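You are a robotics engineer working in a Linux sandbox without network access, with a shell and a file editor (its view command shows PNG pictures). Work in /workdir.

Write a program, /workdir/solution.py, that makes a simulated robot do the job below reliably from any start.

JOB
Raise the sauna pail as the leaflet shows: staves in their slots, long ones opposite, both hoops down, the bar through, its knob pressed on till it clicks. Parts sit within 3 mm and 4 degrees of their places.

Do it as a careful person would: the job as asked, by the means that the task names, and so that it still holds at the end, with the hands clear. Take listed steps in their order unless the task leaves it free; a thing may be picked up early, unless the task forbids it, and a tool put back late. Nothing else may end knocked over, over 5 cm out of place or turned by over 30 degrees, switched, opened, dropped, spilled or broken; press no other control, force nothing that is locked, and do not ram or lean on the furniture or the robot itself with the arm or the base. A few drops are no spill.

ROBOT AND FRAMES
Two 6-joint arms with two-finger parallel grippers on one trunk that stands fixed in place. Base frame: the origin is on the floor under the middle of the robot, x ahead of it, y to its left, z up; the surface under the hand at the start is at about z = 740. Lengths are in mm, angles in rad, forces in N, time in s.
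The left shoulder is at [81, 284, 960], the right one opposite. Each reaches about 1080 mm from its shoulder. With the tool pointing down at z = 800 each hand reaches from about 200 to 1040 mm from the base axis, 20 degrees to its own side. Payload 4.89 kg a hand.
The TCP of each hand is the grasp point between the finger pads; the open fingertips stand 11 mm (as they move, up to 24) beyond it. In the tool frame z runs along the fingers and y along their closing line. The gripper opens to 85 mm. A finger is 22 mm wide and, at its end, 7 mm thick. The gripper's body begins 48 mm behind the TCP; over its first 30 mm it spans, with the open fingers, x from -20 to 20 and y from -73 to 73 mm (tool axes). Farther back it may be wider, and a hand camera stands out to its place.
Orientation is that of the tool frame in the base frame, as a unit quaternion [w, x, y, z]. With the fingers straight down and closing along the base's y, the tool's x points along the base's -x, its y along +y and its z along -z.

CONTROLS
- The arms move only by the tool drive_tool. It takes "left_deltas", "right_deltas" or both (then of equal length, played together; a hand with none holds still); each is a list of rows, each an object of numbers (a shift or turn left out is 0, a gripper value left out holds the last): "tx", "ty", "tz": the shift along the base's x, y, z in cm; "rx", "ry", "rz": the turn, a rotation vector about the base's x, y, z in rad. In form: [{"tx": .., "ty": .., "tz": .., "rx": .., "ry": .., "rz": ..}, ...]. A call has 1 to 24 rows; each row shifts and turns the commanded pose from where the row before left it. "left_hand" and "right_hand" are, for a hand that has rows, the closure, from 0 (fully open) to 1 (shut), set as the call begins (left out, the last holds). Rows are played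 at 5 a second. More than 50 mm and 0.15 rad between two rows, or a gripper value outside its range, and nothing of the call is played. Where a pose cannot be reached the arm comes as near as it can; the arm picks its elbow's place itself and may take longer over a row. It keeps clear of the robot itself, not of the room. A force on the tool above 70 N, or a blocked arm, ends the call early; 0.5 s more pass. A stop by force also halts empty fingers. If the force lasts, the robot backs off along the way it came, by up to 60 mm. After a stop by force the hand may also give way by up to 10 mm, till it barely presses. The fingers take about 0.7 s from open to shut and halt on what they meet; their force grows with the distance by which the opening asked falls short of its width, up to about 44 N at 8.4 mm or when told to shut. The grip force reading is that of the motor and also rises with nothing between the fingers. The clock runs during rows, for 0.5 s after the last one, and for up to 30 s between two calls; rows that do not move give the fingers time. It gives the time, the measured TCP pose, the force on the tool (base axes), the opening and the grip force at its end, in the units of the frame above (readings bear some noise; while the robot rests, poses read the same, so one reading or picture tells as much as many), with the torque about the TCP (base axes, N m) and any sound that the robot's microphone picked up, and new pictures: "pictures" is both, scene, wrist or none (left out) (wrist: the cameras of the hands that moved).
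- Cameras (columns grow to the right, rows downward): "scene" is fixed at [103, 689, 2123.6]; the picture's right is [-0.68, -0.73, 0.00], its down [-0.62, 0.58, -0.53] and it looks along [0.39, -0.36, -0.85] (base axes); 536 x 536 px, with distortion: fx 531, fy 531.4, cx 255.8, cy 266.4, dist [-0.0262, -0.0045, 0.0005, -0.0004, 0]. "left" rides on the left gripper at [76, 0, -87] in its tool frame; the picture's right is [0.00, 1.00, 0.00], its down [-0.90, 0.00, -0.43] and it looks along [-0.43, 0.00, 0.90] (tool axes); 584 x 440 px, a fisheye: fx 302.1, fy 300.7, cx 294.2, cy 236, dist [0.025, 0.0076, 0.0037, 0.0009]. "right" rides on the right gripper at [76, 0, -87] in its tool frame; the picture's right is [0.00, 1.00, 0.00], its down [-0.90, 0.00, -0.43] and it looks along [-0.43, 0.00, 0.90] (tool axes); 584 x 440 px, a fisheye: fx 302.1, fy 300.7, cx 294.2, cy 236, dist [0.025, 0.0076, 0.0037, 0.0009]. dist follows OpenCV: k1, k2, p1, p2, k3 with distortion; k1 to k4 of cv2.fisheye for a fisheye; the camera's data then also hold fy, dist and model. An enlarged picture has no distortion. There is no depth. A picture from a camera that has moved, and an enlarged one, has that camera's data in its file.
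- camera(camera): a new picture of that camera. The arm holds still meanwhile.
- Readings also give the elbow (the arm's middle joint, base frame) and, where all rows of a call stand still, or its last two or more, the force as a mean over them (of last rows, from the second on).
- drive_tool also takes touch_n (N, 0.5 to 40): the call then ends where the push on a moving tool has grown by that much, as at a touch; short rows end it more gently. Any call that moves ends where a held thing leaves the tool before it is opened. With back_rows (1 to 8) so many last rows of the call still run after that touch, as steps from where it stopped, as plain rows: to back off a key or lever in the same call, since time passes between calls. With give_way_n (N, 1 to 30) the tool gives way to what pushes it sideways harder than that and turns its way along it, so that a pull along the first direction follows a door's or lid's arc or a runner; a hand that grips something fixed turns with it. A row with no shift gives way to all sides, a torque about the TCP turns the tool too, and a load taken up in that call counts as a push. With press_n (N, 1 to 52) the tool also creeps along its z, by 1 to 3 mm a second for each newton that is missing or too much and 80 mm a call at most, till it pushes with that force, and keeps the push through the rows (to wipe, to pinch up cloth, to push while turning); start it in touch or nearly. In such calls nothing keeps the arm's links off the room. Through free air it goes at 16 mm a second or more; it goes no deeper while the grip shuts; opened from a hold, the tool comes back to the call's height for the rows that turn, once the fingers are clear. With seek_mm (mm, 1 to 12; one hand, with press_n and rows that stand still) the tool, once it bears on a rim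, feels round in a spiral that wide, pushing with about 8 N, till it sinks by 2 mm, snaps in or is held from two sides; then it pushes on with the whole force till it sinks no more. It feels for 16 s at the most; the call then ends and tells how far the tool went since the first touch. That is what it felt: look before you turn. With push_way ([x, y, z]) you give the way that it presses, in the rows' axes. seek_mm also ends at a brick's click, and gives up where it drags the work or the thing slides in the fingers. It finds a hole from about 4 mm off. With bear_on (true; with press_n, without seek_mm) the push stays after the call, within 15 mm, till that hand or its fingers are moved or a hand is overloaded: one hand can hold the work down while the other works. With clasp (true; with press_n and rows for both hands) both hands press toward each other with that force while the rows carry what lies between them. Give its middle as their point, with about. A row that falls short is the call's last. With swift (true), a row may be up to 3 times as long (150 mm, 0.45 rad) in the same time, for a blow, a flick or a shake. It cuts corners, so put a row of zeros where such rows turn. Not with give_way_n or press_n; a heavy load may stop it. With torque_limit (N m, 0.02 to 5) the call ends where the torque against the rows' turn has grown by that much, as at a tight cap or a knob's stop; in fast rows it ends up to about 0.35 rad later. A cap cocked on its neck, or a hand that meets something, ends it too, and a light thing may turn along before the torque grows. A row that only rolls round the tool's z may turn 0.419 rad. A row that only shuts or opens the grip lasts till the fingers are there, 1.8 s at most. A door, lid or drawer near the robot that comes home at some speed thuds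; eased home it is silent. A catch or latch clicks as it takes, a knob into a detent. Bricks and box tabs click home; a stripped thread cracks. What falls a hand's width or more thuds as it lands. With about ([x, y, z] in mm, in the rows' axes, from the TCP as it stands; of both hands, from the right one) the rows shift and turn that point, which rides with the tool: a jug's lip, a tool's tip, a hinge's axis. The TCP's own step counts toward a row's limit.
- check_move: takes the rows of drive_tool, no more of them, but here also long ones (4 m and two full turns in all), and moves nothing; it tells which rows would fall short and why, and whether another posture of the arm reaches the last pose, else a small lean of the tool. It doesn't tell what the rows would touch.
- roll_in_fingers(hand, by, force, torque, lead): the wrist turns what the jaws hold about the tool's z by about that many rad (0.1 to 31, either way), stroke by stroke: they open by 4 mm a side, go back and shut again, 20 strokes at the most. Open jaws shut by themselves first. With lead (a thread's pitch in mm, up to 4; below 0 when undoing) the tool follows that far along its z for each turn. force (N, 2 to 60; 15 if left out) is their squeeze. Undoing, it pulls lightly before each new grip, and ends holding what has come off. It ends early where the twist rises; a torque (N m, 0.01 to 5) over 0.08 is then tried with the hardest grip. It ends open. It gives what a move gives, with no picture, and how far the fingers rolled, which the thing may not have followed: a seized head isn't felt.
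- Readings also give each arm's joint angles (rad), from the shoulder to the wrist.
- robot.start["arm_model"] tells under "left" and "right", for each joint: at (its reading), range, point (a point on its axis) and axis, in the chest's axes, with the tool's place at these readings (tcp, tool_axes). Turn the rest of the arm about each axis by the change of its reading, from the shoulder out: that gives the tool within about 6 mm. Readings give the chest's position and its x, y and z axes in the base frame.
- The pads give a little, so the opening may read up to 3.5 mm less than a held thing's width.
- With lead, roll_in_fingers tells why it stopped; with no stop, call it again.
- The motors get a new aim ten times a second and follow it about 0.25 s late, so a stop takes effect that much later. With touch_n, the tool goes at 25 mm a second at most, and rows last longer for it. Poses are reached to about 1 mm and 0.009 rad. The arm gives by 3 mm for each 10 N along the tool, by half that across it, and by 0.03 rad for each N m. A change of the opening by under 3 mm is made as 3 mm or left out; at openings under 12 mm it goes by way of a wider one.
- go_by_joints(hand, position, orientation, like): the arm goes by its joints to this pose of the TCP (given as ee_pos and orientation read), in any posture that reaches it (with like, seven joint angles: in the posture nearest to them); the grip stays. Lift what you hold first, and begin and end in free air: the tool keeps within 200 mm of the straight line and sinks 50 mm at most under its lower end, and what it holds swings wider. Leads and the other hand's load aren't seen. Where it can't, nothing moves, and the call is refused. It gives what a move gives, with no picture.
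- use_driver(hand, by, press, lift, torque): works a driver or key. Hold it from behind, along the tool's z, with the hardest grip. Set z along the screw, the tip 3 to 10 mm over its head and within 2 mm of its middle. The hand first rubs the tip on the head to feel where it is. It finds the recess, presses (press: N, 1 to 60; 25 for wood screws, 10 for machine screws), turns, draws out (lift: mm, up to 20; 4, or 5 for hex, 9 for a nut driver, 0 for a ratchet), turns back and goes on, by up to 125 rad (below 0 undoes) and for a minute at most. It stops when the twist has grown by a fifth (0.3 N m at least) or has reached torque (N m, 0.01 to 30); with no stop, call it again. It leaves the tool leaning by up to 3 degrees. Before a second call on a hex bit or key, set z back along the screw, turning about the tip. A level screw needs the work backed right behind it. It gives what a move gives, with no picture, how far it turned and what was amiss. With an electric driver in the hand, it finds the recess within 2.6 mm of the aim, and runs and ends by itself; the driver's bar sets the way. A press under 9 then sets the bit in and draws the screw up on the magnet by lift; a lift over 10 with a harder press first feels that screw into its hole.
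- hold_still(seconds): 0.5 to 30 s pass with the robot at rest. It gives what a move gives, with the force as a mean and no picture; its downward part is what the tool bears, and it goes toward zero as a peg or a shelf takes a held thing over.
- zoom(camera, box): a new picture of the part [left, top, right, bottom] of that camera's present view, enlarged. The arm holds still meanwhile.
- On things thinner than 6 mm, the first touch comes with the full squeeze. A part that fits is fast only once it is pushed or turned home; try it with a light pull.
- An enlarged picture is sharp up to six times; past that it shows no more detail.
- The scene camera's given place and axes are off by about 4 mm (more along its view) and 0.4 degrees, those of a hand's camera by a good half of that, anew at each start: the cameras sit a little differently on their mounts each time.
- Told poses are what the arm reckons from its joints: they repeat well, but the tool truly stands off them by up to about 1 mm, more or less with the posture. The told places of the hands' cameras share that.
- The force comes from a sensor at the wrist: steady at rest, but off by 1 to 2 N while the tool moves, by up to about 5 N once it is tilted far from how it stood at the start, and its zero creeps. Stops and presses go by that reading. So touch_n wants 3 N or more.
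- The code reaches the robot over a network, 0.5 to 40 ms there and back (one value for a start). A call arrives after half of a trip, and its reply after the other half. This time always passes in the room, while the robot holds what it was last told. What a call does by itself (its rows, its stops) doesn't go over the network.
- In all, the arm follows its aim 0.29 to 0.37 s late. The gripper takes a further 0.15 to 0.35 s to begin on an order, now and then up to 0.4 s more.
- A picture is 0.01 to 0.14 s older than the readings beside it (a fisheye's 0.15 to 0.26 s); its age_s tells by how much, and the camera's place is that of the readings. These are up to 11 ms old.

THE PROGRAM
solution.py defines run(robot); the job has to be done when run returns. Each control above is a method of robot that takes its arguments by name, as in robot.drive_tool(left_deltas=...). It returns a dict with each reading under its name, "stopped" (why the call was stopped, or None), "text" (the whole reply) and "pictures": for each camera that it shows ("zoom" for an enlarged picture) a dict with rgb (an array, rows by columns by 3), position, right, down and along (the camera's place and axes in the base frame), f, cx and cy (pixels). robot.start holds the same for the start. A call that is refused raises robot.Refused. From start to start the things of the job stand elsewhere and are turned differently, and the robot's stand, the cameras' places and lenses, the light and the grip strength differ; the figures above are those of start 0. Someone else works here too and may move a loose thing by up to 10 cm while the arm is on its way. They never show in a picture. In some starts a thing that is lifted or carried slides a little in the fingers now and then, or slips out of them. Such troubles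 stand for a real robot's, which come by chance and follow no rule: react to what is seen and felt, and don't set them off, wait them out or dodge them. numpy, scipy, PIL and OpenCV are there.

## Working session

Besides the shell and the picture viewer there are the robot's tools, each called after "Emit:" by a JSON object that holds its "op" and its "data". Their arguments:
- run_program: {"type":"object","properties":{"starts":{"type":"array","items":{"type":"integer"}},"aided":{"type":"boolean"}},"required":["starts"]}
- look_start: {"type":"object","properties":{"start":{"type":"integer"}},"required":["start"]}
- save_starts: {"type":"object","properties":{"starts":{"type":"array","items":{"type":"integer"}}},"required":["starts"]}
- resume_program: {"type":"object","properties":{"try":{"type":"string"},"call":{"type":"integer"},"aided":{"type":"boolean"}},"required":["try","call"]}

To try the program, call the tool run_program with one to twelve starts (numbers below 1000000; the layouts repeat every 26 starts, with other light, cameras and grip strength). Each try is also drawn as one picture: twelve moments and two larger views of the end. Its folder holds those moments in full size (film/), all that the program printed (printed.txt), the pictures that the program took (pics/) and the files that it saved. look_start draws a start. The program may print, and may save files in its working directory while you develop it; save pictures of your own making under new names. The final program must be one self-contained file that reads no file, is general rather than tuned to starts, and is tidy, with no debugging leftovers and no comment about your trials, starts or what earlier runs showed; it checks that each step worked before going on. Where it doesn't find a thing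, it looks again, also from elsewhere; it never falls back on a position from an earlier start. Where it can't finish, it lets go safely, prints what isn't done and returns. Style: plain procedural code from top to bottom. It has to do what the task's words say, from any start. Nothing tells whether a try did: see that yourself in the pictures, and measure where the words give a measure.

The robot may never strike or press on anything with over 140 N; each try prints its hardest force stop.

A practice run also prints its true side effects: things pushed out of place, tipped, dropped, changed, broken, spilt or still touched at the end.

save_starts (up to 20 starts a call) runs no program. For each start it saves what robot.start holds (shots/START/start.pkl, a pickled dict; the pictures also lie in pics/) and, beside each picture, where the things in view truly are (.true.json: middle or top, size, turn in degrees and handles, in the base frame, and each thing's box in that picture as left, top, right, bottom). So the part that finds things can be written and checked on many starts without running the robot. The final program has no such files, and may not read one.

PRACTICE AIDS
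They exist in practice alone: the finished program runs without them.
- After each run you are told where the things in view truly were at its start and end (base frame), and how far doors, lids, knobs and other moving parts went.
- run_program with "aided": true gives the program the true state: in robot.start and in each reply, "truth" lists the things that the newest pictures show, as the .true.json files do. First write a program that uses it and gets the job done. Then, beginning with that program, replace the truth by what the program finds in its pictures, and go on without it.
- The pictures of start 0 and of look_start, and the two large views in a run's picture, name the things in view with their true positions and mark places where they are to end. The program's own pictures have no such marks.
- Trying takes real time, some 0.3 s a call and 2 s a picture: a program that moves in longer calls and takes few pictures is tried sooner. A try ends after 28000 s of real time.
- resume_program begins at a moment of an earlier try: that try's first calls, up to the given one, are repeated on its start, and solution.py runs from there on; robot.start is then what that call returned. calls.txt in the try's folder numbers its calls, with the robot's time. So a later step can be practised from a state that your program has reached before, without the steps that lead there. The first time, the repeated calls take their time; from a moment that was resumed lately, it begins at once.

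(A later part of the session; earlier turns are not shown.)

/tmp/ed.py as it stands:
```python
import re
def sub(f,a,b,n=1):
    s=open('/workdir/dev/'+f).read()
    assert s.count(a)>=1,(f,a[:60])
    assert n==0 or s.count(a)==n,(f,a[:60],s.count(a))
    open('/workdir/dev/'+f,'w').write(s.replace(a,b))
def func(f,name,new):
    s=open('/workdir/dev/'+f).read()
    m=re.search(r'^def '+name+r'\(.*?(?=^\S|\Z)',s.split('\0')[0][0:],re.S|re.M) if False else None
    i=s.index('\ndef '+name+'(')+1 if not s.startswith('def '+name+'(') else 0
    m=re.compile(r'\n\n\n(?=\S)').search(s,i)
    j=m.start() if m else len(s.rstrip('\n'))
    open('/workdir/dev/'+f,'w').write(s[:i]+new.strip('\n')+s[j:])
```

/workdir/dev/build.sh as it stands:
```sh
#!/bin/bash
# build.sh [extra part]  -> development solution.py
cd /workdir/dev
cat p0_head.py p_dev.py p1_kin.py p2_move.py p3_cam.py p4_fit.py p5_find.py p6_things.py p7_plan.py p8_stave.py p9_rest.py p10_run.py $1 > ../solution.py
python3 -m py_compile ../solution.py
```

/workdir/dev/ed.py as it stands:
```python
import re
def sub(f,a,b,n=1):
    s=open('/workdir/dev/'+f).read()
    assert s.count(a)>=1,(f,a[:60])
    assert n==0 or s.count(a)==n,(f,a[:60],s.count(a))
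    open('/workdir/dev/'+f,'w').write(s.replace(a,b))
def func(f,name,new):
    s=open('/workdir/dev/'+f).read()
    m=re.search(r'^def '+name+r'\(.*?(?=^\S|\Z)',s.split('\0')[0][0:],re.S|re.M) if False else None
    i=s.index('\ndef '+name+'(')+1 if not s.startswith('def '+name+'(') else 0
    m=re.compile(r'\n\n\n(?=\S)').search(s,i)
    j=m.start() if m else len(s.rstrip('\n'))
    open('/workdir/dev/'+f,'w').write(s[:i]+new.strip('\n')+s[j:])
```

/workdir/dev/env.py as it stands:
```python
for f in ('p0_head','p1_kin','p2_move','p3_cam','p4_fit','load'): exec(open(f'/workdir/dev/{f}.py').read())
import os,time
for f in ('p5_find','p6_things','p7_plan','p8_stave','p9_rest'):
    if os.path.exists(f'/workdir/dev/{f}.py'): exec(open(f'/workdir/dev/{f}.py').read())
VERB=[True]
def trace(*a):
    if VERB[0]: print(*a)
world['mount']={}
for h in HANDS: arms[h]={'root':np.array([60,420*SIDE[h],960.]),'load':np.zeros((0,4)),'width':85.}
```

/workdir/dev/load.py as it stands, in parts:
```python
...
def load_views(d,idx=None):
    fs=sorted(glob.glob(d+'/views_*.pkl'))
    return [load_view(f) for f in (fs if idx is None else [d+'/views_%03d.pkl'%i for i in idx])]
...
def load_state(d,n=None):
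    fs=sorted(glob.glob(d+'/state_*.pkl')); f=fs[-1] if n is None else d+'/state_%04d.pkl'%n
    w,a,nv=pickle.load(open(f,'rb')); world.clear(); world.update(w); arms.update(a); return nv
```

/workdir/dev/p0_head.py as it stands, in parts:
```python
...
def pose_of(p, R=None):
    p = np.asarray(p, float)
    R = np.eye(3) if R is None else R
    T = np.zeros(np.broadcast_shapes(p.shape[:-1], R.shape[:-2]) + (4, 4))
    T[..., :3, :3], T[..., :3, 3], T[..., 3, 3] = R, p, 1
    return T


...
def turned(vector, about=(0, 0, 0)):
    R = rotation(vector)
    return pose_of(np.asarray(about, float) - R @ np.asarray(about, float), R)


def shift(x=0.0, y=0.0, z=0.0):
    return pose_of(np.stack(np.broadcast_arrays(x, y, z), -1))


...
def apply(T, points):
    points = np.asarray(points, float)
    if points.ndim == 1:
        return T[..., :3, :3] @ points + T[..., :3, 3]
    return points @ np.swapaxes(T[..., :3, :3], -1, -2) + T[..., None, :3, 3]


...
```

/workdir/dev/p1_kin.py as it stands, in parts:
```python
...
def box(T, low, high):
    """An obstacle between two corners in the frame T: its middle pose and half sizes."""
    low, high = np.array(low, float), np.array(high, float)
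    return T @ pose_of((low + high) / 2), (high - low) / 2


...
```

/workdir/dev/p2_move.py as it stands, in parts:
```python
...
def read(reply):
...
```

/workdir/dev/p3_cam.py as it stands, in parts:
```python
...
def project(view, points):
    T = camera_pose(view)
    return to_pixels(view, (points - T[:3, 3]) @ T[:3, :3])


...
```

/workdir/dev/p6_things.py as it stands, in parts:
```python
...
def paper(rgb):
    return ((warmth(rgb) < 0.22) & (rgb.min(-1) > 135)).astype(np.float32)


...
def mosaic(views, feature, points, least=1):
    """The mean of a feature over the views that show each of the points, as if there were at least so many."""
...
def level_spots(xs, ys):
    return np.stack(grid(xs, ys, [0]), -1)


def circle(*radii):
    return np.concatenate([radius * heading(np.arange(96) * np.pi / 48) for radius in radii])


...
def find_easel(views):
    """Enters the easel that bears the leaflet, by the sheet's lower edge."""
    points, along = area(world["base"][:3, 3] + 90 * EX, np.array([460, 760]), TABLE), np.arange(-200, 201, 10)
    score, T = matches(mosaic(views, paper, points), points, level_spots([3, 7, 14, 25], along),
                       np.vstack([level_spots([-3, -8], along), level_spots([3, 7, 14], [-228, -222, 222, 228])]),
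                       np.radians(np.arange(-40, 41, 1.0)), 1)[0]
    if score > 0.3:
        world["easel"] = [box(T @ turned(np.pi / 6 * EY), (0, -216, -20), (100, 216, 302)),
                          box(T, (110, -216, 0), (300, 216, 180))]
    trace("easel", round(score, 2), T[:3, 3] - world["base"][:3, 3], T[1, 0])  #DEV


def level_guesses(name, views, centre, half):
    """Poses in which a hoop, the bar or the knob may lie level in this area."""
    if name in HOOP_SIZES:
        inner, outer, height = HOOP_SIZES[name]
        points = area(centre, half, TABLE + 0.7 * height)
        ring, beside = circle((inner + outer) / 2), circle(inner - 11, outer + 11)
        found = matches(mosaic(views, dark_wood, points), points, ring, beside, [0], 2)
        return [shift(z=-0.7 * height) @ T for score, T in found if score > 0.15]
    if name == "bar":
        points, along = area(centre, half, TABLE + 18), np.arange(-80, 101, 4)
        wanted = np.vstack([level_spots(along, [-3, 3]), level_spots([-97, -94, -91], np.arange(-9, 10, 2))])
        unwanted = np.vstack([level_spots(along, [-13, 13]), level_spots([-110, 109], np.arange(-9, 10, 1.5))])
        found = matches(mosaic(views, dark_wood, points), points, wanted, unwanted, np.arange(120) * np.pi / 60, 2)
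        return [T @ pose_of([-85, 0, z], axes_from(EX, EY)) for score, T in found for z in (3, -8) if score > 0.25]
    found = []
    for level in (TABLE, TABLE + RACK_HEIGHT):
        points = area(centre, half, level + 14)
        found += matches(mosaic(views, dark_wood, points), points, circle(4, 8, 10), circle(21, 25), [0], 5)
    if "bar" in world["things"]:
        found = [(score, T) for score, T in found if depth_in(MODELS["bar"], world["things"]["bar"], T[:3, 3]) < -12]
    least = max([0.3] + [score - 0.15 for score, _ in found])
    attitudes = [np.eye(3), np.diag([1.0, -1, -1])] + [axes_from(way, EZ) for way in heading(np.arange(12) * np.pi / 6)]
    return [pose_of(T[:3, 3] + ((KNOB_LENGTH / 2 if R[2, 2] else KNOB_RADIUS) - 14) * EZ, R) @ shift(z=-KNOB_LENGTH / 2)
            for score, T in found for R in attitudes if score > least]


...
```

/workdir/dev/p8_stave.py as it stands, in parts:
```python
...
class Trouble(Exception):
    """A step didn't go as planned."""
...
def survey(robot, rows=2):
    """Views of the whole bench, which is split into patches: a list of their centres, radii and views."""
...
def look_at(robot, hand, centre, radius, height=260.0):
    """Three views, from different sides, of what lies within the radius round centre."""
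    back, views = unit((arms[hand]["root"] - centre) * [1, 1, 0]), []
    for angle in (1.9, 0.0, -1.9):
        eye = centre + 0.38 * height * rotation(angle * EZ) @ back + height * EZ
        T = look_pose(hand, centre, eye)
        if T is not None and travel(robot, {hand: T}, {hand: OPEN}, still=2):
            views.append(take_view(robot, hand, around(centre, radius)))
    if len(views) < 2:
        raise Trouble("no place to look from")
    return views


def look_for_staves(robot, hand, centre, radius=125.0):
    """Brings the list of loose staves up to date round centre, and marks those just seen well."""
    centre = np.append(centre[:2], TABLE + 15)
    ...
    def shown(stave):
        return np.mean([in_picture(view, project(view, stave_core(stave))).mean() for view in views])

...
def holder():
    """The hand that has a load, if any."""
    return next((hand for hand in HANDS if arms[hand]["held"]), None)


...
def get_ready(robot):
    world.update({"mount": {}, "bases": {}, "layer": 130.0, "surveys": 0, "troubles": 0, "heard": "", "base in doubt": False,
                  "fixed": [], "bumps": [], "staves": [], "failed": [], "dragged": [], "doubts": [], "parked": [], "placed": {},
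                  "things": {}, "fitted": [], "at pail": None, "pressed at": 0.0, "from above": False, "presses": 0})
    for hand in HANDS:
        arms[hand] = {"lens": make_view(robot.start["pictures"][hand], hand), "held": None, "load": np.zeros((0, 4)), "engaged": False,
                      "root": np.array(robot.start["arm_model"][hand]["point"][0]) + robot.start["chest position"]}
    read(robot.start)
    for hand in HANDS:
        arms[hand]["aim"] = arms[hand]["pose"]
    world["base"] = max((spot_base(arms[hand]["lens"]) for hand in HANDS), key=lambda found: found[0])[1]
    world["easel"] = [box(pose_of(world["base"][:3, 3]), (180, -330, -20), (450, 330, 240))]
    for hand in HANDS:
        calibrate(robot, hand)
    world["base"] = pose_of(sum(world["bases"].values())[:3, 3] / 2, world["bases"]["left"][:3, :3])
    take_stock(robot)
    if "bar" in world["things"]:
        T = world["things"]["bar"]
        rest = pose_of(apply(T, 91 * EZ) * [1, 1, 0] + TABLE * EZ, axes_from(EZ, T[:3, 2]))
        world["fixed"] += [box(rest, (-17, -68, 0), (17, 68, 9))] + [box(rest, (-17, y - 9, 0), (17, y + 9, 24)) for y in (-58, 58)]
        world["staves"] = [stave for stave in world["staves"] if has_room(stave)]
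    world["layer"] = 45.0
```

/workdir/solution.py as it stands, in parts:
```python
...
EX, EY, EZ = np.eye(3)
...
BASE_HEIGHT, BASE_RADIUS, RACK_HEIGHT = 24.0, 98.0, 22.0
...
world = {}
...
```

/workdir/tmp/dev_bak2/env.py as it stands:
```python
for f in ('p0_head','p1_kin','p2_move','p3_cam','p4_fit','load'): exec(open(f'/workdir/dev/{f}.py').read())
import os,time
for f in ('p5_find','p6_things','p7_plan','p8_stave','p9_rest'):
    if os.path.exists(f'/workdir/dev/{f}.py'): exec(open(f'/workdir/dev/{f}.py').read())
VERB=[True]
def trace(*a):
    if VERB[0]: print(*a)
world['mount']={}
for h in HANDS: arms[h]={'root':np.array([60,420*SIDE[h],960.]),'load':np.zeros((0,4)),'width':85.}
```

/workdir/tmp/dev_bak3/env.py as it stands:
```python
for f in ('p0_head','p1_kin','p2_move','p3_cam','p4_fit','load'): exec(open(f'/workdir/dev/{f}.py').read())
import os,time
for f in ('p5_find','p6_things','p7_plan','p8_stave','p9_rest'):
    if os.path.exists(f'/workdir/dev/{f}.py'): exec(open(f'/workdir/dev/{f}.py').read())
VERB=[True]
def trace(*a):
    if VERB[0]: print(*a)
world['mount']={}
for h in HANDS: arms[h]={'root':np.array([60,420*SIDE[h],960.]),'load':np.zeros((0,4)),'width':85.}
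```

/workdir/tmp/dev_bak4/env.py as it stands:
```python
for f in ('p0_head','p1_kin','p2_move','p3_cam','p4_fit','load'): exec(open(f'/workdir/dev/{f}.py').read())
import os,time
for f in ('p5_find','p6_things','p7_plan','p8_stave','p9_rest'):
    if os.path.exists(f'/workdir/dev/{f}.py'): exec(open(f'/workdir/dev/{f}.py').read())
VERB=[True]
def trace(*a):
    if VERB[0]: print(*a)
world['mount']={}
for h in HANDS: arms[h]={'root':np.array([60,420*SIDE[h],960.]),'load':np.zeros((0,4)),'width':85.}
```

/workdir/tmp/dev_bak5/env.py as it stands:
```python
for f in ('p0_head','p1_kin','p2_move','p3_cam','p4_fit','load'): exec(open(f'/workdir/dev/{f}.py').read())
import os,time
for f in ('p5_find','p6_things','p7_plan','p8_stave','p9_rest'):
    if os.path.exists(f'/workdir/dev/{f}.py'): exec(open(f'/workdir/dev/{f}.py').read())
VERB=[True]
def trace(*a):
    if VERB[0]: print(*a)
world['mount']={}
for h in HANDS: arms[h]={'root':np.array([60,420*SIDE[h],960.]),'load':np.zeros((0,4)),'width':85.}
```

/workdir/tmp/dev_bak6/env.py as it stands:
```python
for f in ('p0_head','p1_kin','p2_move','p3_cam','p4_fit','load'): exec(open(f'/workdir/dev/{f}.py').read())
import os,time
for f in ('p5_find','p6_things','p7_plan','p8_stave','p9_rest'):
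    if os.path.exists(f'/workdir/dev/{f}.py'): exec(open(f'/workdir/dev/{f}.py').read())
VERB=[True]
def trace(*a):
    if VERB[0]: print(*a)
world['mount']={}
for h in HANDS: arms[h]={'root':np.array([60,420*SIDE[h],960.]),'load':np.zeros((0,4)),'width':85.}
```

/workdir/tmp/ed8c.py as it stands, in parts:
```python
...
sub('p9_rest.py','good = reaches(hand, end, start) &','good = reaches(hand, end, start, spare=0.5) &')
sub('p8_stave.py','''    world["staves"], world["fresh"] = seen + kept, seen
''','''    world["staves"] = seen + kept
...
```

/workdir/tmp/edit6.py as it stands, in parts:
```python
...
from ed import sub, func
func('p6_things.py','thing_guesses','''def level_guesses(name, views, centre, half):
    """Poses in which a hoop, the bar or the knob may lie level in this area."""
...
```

View /workdir/tmp/easel.png

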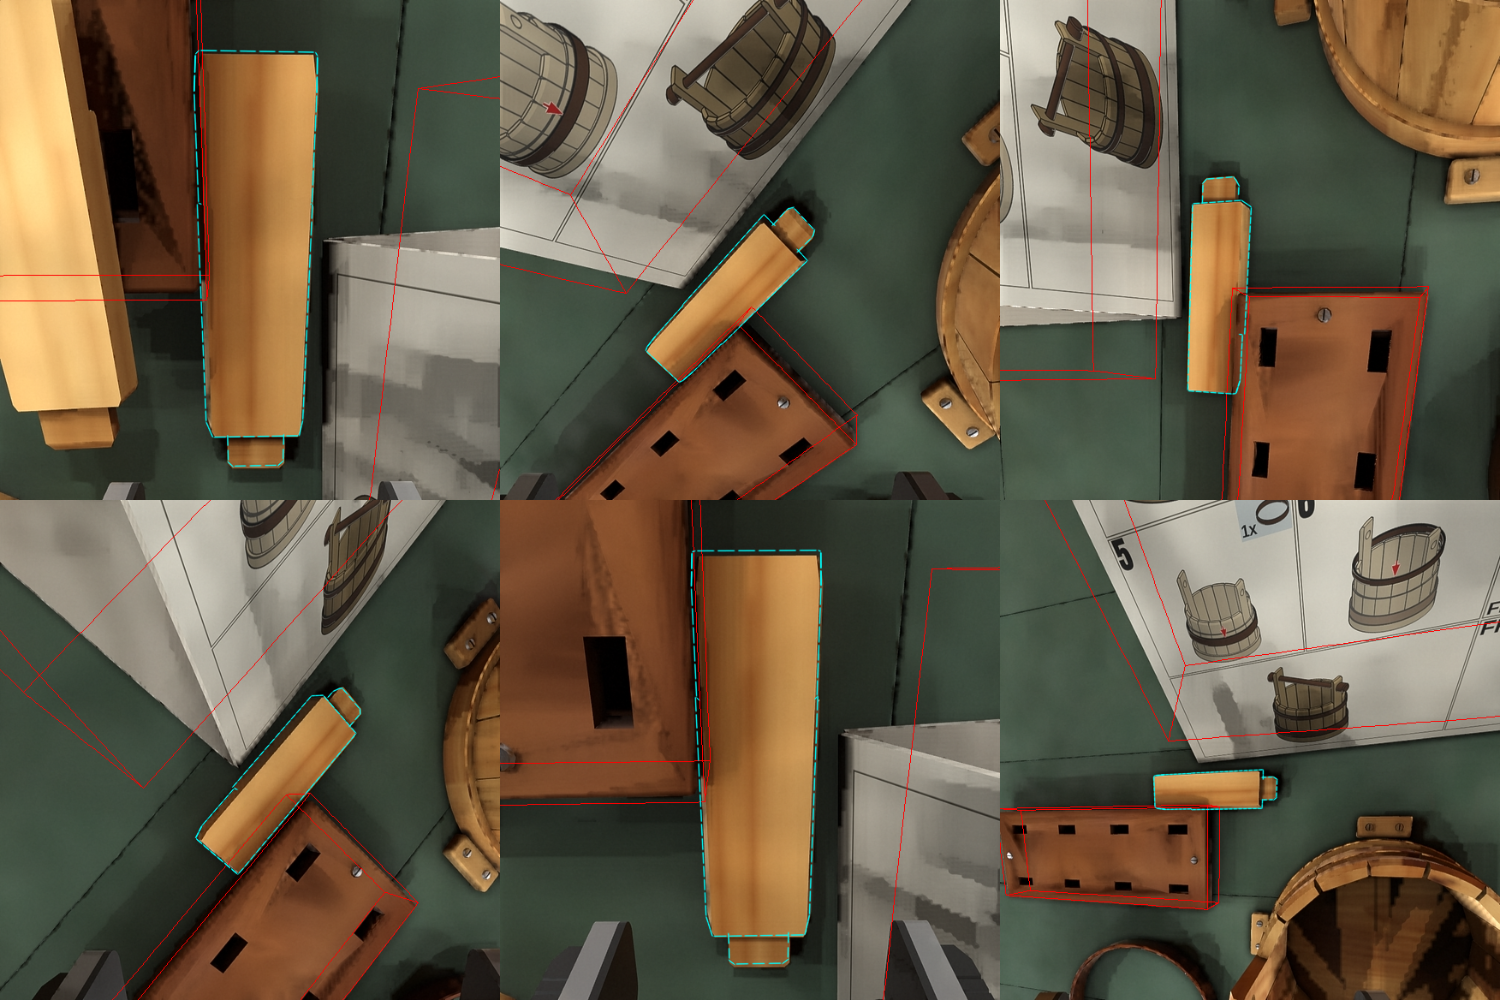

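```bash
cd /workdir; cat > tmp/ed8f.py <<'EOF'
import sys; sys.path.insert(0,'/workdir/dev')
from ed import *
sub('p6_things.py','''    if score > 0.3:
        world["easel"] = [box(T @ turned(np.pi / 6 * EY), (0, -216, -20), (100, 216, 302)),
''','''    if score > 0.3:
        world["sheet"] = T
        world["easel"] = [box(T @ turned(np.pi / 6 * EY), (0, -216, -20), (100, 216, 302)),
''')
sub('p6_things.py','''def level_guesses(''','''def easel_moved(views):
    """Whether the views show the leaflet in front of its place or beside it."""
    along = np.arange(-320, 321, 4)
    spots = np.vstack([level_spots(np.arange(-100, -7, 4), along), level_spots([3, 5, 7, 9], along[np.abs(along) > 230])])
    return (mosaic(views, paper, apply(world["sheet"], spots), 2) > 0.9).sum() > 16


def level_guesses(''')
sub('p8_stave.py','''        raise Trouble("no place to look from")
    return views
''','''        raise Trouble("no place to look from")
    if holder() is None and easel_moved(views):
        trace("easel moved", views[0]["n"])  #DEV
        find_easel([view for _, _, some in survey(robot) for view in some])
    return views
''')
sub('p8_stave.py','''    world["easel"] = [box(pose_of(world["base"][:3, 3]), (180, -330, -20), (450, 330, 240))]
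''','''    world["sheet"] = pose_of(world["base"][:3, 3] + [180, 0, -BASE_HEIGHT])
    world["easel"] = [box(world["sheet"], (0, -330, 0), (270, 330, 264))]
''')
EOF
python3 tmp/ed8f.py; cat > tmp/te3.py <<'EOF'
exec(open('/workdir/dev/env.py').read())
import re
VERB[0]=False
for d in sorted(glob.glob('/workdir/runs/024_start*'))+sorted(glob.glob('/workdir/runs/020_start*')):
    fs=sorted(glob.glob(d+'/state_*'))
    if not fs or not os.path.exists(d+'/views_040.pkl'): continue
    load_state(d,int(fs[0][-8:-4])); T=world['easel'][1][0]@shift(-205,0,-90); out=[]
    for l in open(d+'/log.txt'):
        m=re.search(r'\] look \w+ .* views (\d+)',l)
        if m and len(out)<30:
            n=int(m.group(1)); V=load_views(d,[n,n+1,n+2])
            along = np.arange(-320, 321, 4)
            spots = np.vstack([level_spots(np.arange(-100, -7, 4), along), level_spots([3, 5, 7, 9], along[np.abs(along) > 230])])
            out.append(int((mosaic(V, paper, apply(T, spots), 2) > 0.9).sum()))
    print(d[-11:],out,flush=True)
EOF
python3 tmp/te3.py
```

```text
024_start50 [0, 0, 0]
024_start51 [0, 0, 0, 0, 0, 0, 0, 0, 0, 0, 0, 0, 0, 0, 0, 0, 0, 0, 0, 0]
024_start52 [0, 0, 0, 0, 0, 0]
024_start53 [0, 0, 0, 0, 0, 0, 0, 0, 0, 0, 0, 0, 0, 0, 0, 0, 0, 0, 0, 0, 0, 0, 0, 0]
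024_start54 [0, 0, 0]
024_start55 [0, 0, 0, 0, 0, 0, 0, 0, 0, 0, 0, 0, 0, 0, 0, 0, 0, 0, 0, 0, 0, 0, 0, 0, 0, 0, 0, 0]
024_start56 [0, 0, 0, 0, 0, 0, 0, 0, 0, 0, 0, 0, 0, 0, 0, 0, 0, 0, 0, 0, 0, 0, 0]
024_start57 [0, 0, 0, 0, 0, 0, 0, 0, 0, 0, 0, 0, 0, 0, 0, 0, 0, 0, 0, 0, 0, 0]
024_start58 [0, 0, 0, 0, 0, 0, 0, 0, 0, 0, 0, 0, 0, 0, 0, 0, 0, 0, 0, 0, 0, 0, 0, 0, 0, 0]
024_start59 [0, 0, 0]
024_start60 [0, 0, 0, 0, 0, 0, 0, 0, 0, 0, 0, 0, 0, 0, 0, 0, 0, 3, 14, 29, 74, 70]
024_start61 [0, 0, 0, 0, 0, 0, 0, 0, 0, 0, 0, 0, 0, 0, 0, 0, 0, 0]
020_start38 [0, 0, 0, 0, 0, 0, 0, 0, 0, 0, 0, 0, 0, 0, 0, 0, 0, 0]
020_start39 [0, 0, 0, 0, 0, 0, 0, 0, 0, 0, 0, 0, 0, 0, 0, 0, 0, 0, 0, 0]
020_start40 [0, 0, 0, 0, 0, 0, 0, 0, 0, 0, 0, 0, 0, 0, 0, 0, 0]
020_start41 [0, 0, 0, 0, 0, 0, 0, 0, 0, 0, 0, 0, 0, 0, 0, 0, 0, 0, 0, 0, 0]
020_start42 [0, 0, 0, 0, 0, 0, 0, 0, 0, 0, 0, 0, 0, 0, 0, 0, 0, 0, 0, 0, 0]
020_start43 [0, 0, 0, 0, 0, 0, 0, 0, 0, 0, 0, 0, 0, 0, 0, 0, 0, 0, 0, 0, 0, 0, 0, 0, 0, 0, 0, 0]
020_start44 [0, 0, 0, 0, 0, 0, 0, 0, 0, 0, 0, 0, 0, 0, 0, 0, 0, 0, 0]
020_start45 [0, 0, 0, 0, 0, 0, 0, 0, 0, 0, 0, 0, 0, 0, 0, 0, 0, 0, 0]
020_start46 [0, 0, 0, 0, 0, 0, 0, 0, 0, 0, 0, 0, 0, 0, 0, 0, 1, 0, 0, 0]
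020_start47 [0, 0, 0, 0, 0, 0, 0, 0, 0, 0, 0, 0, 0, 0, 0, 0, 0]
020_start48 [0, 0, 0, 0, 0, 0, 0, 0, 0, 0, 0, 0, 0, 0, 0, 0, 0, 0, 0]
020_start49 [0, 0, 1, 0, 0, 60, 49, 12, 0, 0, 0, 0, 0, 0, 0, 0, 0, 0, 45, 0, 0, 0, 44, 0, 0, 44, 0, 0, 0, 0]
```

```bash
cd /workdir; cat > tmp/te4.py <<'EOF'
exec(open('/workdir/dev/env.py').read())
import re
VERB[0]=False
d='/workdir/runs/020_start49'
fs=sorted(glob.glob(d+'/state_*')); load_state(d,int(fs[0][-8:-4])); T=world['easel'][1][0]@shift(-205,0,-90)
ns=[int(m.group(1)) for l in open(d+'/log.txt') for m in [re.search(r'\] look \w+ .* views (\d+)',l)] if m]
ims=[]
for n in (ns[5],ns[18]):
    V=load_views(d,[n,n+1,n+2]); along = np.arange(-320, 321, 4)
    spots = np.vstack([level_spots(np.arange(-100, -7, 4), along), level_spots([3, 5, 7, 9], along[np.abs(along) > 230])])
    k=mosaic(V, paper, apply(T, spots), 2) > 0.9; print(spots[k].min(0),spots[k].max(0))
    for v in V:
        im=shown(v)
        for u in project(v,apply(T,spots[k])): cv2.circle(im,tuple(u.astype(int)),1,(0,0,255),-1)
        ims.append(cv2.resize(im,(400,400)))
cv2.imwrite('/workdir/tmp/easel.png',np.vstack([np.hstack(ims[:3]),np.hstack(ims[3:])]))
EOF
python3 tmp/te4.py
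```

```text
[-56. 272.   0.] [-24. 320.   0.]
[-56. 268.   0.] [-28. 320.   0.]
```

View /workdir/tmp/easel.png

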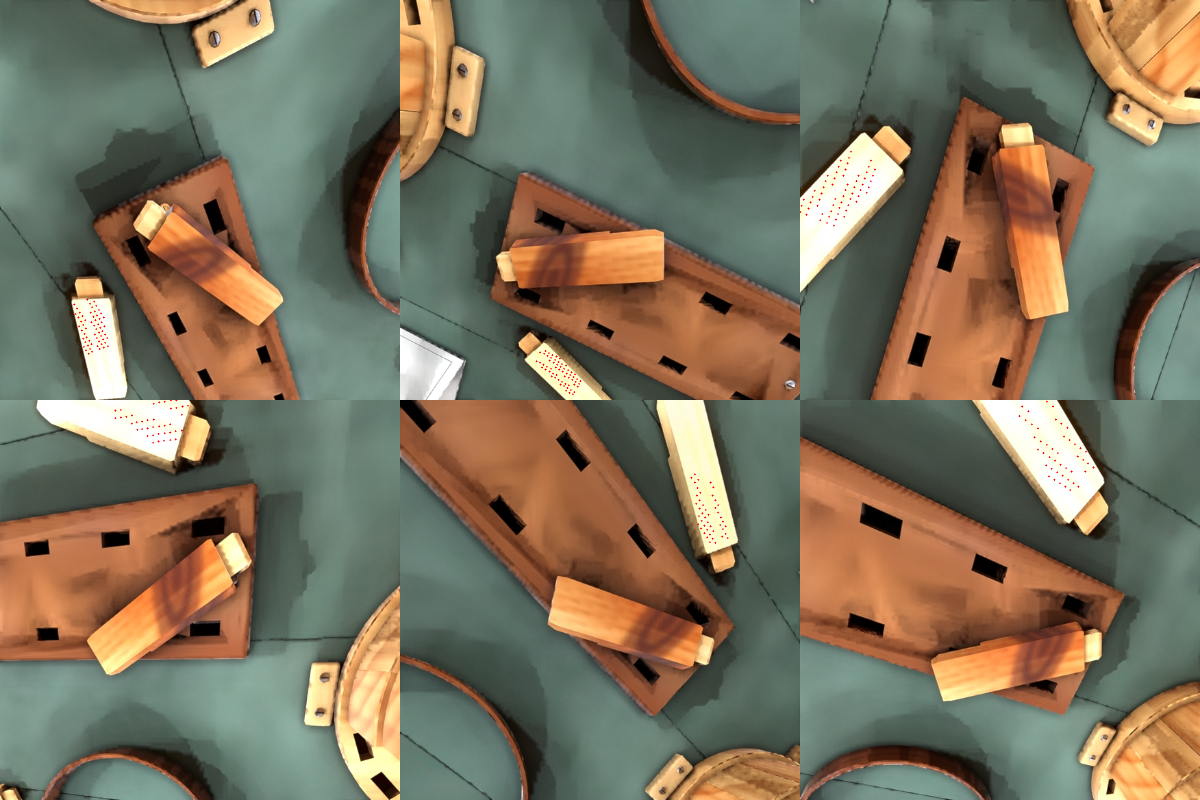

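```bash
cd /workdir; python3 - <<'EOF'
import sys; sys.path.insert(0,'/workdir/dev')
from ed import *
sub('p6_things.py','''    return (mosaic(views, paper, apply(world["sheet"], spots), 2) > 0.9).sum() > 16
''','''    seen = mosaic(views, lambda rgb: paper(rgb) * (rgb[..., 0] < 252), apply(world["sheet"], spots), 2)
    return (seen > 0.9).sum() > 12
''')
EOF
sed -i 's/mosaic(V, paper, apply/mosaic(V, lambda rgb: paper(rgb) * (rgb[..., 0] < 252), apply/; s/for d in sorted.*/for d in ["\/workdir\/runs\/024_start60","\/workdir\/runs\/020_start49"]:/' tmp/te3.py; python3 tmp/te3.py; dev/build.sh; python3 -m pyflakes solution.py 2>/dev/null | head; mkdir -p tmp/dev_bak7; cp dev/*.py tmp/dev_bak7/; cat dev/p3_cam.py dev/p4_fit.py; df -h /workdir | tail -1
```

```text
024_start60 [0, 0, 0, 0, 0, 0, 0, 0, 0, 0, 0, 0, 0, 0, 0, 0, 0, 3, 14, 29, 74, 70]
020_start49 [0, 0, 0, 0, 0, 0, 0, 0, 0, 0, 0, 0, 0, 0, 0, 0, 0, 0, 0, 0, 0, 0, 0, 0, 0, 0, 0, 0, 0, 0]
# ---------------------------------------------------------------- cameras
def make_view(picture, camera):
    """A picture with its camera's pose as told; the mount's error is added by camera_pose."""
    axes = np.stack([picture["right"], picture["down"], picture["along"]], -1)
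    return {"rgb": np.asarray(picture["rgb"]), "camera": camera,
            "told": pose_of(picture["position"], Rotation.from_matrix(axes).as_matrix()),
            "focal": np.array([picture["f"], picture.get("fy", picture["f"])]),
            "centre": np.array([picture["cx"], picture["cy"]]),
            "model": picture.get("model"), "dist": picture.get("dist")}


def camera_pose(view):
    return view["told"] @ world["mount"].get(view["camera"], np.eye(4))


def to_pixels(view, d):
    """Pixels of points given in the camera's own axes."""
    if view["model"] == "fisheye":
        r = np.hypot(d[..., 0], d[..., 1]) + 1e-9
        t = np.arctan2(r, d[..., 2])
        bent = t * np.polyval(np.append(view["dist"][::-1], 1), t * t)
        xy = d[..., :2] * (bent / r)[..., None]
    else:
        xy = d[..., :2] / np.maximum(d[..., 2:], 1e-3)
        if view["model"]:
            r2 = np.minimum((xy * xy).sum(-1, keepdims=True), 2)
            xy = xy * (1 + view["dist"][0] * r2 + view["dist"][1] * r2 * r2)
    return xy * view["focal"] + view["centre"]


def project(view, points):
    T = camera_pose(view)
    return to_pixels(view, (points - T[:3, 3]) @ T[:3, :3])


def in_picture(view, uv, margin=2):
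    height, width = view["rgb"].shape[:2]
    return ((uv[..., 0] > margin) & (uv[..., 0] < width - 1 - margin)
            & (uv[..., 1] > margin) & (uv[..., 1] < height - 1 - margin))


def sample(image, uv, border=cv2.BORDER_REPLICATE):
    """The image's values at the pixels uv, of any shape."""
    flat = np.clip(uv, -9, 9999).reshape(-1, 2).astype(np.float32)
    padded = np.zeros((len(flat) // 1024 + 1, 1024, 2), np.float32)
    padded.reshape(-1, 2)[:len(flat)] = flat
    values = cv2.remap(image, padded, None, cv2.INTER_LINEAR, borderMode=border)
    return values.reshape((-1,) + image.shape[2:])[:len(flat)].reshape(uv.shape[:-1] + image.shape[2:])


def level_grid(low, high, z, step):
    """Points of a level plane; rows run along x and columns along y."""
    x, y = np.meshgrid(np.arange(low[0], high[0], step), np.arange(low[1], high[1], step), indexing="ij")
    return np.stack([x, y, np.full_like(x, z, dtype=float)], -1)


def arm_depths(view):
    """For each pixel of the view, how far off the robot's own arms cover it, in steps of 4 mm up to 255."""
    depths = np.full(view["rgb"].shape[:2], 255, np.uint8)
    balls = [carried_balls(arms[hand]["pose"], hand_balls(arms[hand]["width"])) for hand in HANDS]
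    balls += [link_balls(forward(hand, arms[hand]["q"])[1])[0] for hand in HANDS if hand != view["camera"]]
    balls = carried_balls(invert(camera_pose(view)), np.concatenate(balls))
    balls = balls[balls[:, 2] > np.maximum(balls[:, 3] + 12, 0.25 * length(balls[:, :3]))]
    for ball in balls[np.argsort(-length(balls[:, :3]))]:
        rim = ball[:3] + (ball[3] + 1) * heading(np.arange(12) * np.pi / 6) @ axes_from(ball[:3], EY).T
        corners = np.clip(to_pixels(view, rim), -4000, 4000).astype(np.int32)
        cv2.fillConvexPoly(depths, corners, int(min(255, length(ball[:3]) / 4)))
    return depths


def in_sight(view, points, uv, margin=2):
    """Which points, seen at the pixels uv, lie in the picture with no arm in front of them."""
    far = np.minimum(length(points - camera_pose(view)[:3, 3]) / 4 + 1.5, 254)
    return in_picture(view, uv, margin) & (sample(view["arms at"], uv) > far)


def take_view(robot, hand, points=None):
    """A picture of the hand's camera, enlarged to the points if there are any."""
    if points is None:
        view = make_view(robot.camera(camera=hand)["pictures"][hand], hand)
    else:
        lens = arms[hand]["lens"]
        uv = to_pixels(lens, apply(invert(arms[hand]["pose"] @ CAMERA), points))
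        size = np.array(lens["rgb"].shape[1::-1])
        low = np.clip(uv.min(0) - 3, 0, size - 40)
        high = np.clip(uv.max(0) + 3, low + 39, size)
        view = make_view(robot.zoom(camera=hand, box=[int(v) for v in (*low, *high)])["pictures"]["zoom"], hand)
    view["arms at"] = arm_depths(view)
    trace_view(view)  #DEV
    return view


def around(centre, radius):
    """Points on a level circle, to enlarge a picture to."""
    return centre + radius * heading(np.linspace(0, 2 * np.pi, 8, endpoint=False))


def look_pose(hand, target, eye, start=None, other_q=None):
    """A tool pose that has the camera near eye and the target in view, clear of the fingers."""
    start = posture(hand) if start is None else start
    nearer = unit((arms[hand]["root"] - eye) * [1, 1, 0])
    spin, above, back = grid(np.arange(16) * np.pi / 8, [0.2, 0.34, 0.48], [0, 35, 70, 110, 160, 220, 300])
    eyes = eye + back[:, None] * nearer
    sight = apply(pose_of(0 * EX, CAMERA[:3, :3]), np.stack([0 * above, -np.sin(above), np.cos(above)], -1))
    R = axes_from(target - eyes, EX) @ rotation(spin[:, None] * EZ) @ np.swapaxes(axes_from(sight, EY), 1, 2)
    T = pose_of(eyes - R @ CAMERA[:3, 3], R)
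    q = inverse(hand, T)
    cost = np.where(within_limits(q), joint_cost(q, start) + back / 30 + 2 * np.abs(above - 0.34), np.inf)
    boxes = obstacles()
    for k in np.argsort(cost)[:80]:
        if (np.isfinite(cost[k]) and room_gap(hand, q[k], boxes)[0] > 15
                and (other_q is None or arm_gap(hand, q[k], other_q).min() > 55)):
            return T[k]
    return None


# ---------------------------------------------------------------- fitting edges to pictures
def edge_hits(view, points, tangents, reach, sign=0):
    """Looks across model edges, up to reach pixels, for the picture's edges.

    Gives the pixels found, the edges' normals and a weight for each. A sign up to 1 favours edges that
    get redder towards their normal, as light wood does; one down to -1 those that get less green, as dark wood does.
    """
    uv = project(view, points)
    along = unit(project(view, points + 0.5 * tangents) - uv)
    normal = np.stack([-along[:, 1], along[:, 0]], -1)
    spacing = max(1.0, reach / 14)
    offsets = spacing * np.arange(-int(reach / spacing) - 2, int(reach / spacing) + 3)
    spots = (uv[:, None, None] + offsets[None, :, None, None] * normal[:, None, None]
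             + np.array([-3, -1, 1, 3])[None, None, :, None] * along[:, None, None])
    colours = sample(view["rgb"], spots).astype(np.float32).mean(2)
    change = (colours[:, 2:] - colours[:, :-2]) / (colours[:, 2:] + colours[:, :-2] + 60).mean(2, keepdims=True)
    sign = np.reshape(sign, (-1, 1))
    strength = length(change) * (1 - 0.85 * np.abs(sign) * np.where(sign > 0, change[..., 0] < 0, change[..., 1] > 0))
    middle, offsets = strength[:, 1:-1], offsets[2:-2]
    peak = (middle >= strength[:, :-2]) & (middle >= strength[:, 2:]) & (middle > 0.02)
    merit = peak * np.sqrt(np.clip(middle, 0, 0.25)) * np.exp(-0.5 * (offsets / (0.7 * reach)) ** 2)
    best, rows = merit.argmax(1), np.arange(len(uv))
    before, top, after = (strength[rows, best + k] for k in range(3))
    found = uv + normal * (offsets[best] + spacing * np.clip(
        0.5 * (after - before) / np.maximum(2 * top - before - after, 1e-6), -0.5, 0.5))[:, None]
    usable = (merit[rows, best] > 0) & in_sight(view, points, found, 4)
    return found, normal, usable * np.clip(top / 0.1, 0, 1)


def solve(misses, weights, start, spread, tolerance, rounds=3):
    """Robust least squares; spread tells how far each value is expected to lie from zero."""
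    x, size = start.copy(), np.minimum(spread, 1.0) * 1e-3
    for k in range(rounds):
        miss = misses(x)
        if k == 0:
            slopes = np.stack([(misses(x + step) - miss) / step.sum() for step in np.diag(size)], -1)
        w = weights / (1 + (miss / tolerance) ** 2) ** 2
        x += np.linalg.solve(slopes.T @ (w[:, None] * slopes) + np.diag(spread ** -2.0),
                             -slopes.T @ (w * miss) - x / spread ** 2)
    return x


def nudge(x):
    """The pose change of three shifts and a rotation vector."""
    return pose_of(x[:3], rotation(x[3:6]))


def scale_of(view, point):
    """Pixels for each mm at a point."""
    d = apply(invert(camera_pose(view)), point)
    return view["focal"][0] / max(length(d) if view["model"] == "fisheye" else d[2], 20)


def outline(corners, spacing, closed=True):
    """Points and tangents along the sides of a polygon."""
    corners = np.array(corners, float)
    points, tangents = [], []
    for a, b in zip(corners if closed else corners[:-1], np.roll(corners, -1, 0)):
        count = max(1, int(round(length(b - a) / spacing)))
        points.append(a + (np.arange(count)[:, None] + 0.5) / count * (b - a))
        tangents.append(np.tile(unit(b - a), (count, 1)))
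    return np.concatenate(points), np.concatenate(tangents)


def slot_frame(k):
    """Slot k in the base's frame: x points outward."""
    return turned(EZ * k * PITCH) @ shift(x=SLOT_RADIUS)


def slot_edges(frames):
    a, b = SLOT_WIDTH / 2, SLOT_LENGTH / 2
    points, tangents = outline([(a, b, 0), (-a, b, 0), (-a, -b, 0), (a, -b, 0)], 4.5)
    return (np.concatenate([apply(T, points) for T in frames]),
            np.concatenate([tangents @ T[:3, :3].T for T in frames]))


# ---------------------------------------------------------------- the base and the cameras' mounts
def spot_base(view):
    """How clearly the view shows a ring of slots, and the ring's pose."""
    step = 2.0
    points = level_grid((400, -450), (1100, 450), TABLE + BASE_HEIGHT, step)
    red = sample(view["rgb"], project(view, points), cv2.BORDER_CONSTANT)[..., 0].astype(np.float32)
    wood = cv2.morphologyEx(red, cv2.MORPH_CLOSE, np.ones((9, 9)))
    dark = np.clip((wood - red) / (wood + 40), 0, 0.5)
    x, y = np.meshgrid(*2 * [np.arange(-46, 47) * step], indexing="ij")
    ring = np.exp(-0.5 * ((np.hypot(x, y) - SLOT_RADIUS) / 3.5) ** 2)
    wave = ring * np.exp(1j * SLOTS * np.arctan2(y, x)) / ring.sum()
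    answer = cv2.filter2D(dark, -1, wave.real) + 1j * cv2.filter2D(dark, -1, wave.imag)
    best = np.unravel_index(np.abs(answer).argmax(), answer.shape)
    return np.abs(answer[best]), pose_of(points[best], rotation(EZ * np.angle(answer[best]) / SLOTS))


def fit_mount(hand, views):
    """Fits the camera's mounting error and the base's pose to views of the slots."""
    points, tangents = slot_edges([slot_frame(k) for k in range(SLOTS)])
    spots = [spot_base(view)[1] for view in views]
    start = spots[int(np.argsort([length((T - world["base"])[:3, 3]) for T in spots])[len(spots) // 2])]
    hits = []
    for view, T in zip(views, spots):
        for reach in (2.5, 1.2, 0.6):
            scale = scale_of(view, T[:3, 3])
            found, normal, weight = edge_hits(view, apply(T, points), tangents @ T[:3, :3].T, reach * scale + 1, 1)

            def misses(x):
                return ((project(view, apply(T @ nudge(x), points)) - found) * normal).sum(1) / scale

            T = T @ nudge(solve(misses, 9 * weight, np.zeros(6), np.array([5, 5, 5, 0.02, 0.02, 0.02]), reach / 2))
        weight = weight * (np.abs(misses(np.zeros(6))) < 0.4)
        trace("slots", hand, round(weight.mean(), 2), T[:3, 3], np.abs(misses(np.zeros(6)))[weight > 0].mean())  #DEV
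        if weight.mean() > 0.25 and length((T - start)[:3, 3]) < 15:
            hits.append((view, found, normal, weight, scale))
    if len(hits) < 3:
        return None

    def misses(x):
        placed = apply(start @ nudge(x[6:]), points)
        return np.concatenate([((to_pixels(view, apply(invert(view["told"] @ nudge(x)), placed)) - found)
                                * normal).sum(1) / scale for view, found, normal, _, scale in hits])

    x, spread = np.zeros(12), np.array([2.5, 2.5, 2.5, 0.005, 0.005, 0.005, 9, 9, 0.7, 0.002, 0.002, 0.03])
    for tolerance in (20, 5, 2):
        x = solve(misses, 0.25 * np.concatenate([hit[3] for hit in hits]), x, spread, tolerance)
    world["mount"][hand] = nudge(x)
    w = np.concatenate([hit[3] for hit in hits]); trace("mount", hand, x[:3], x[3:6] * 1000, (start @ nudge(x[6:]))[:3, 3], x[9:] * 1000, "rms", np.sqrt((misses(x) ** 2 * w).sum() / w.sum()))  #DEV
    return start @ nudge(x[6:])


/dev/vda        252G   16G   66G  19% /
```

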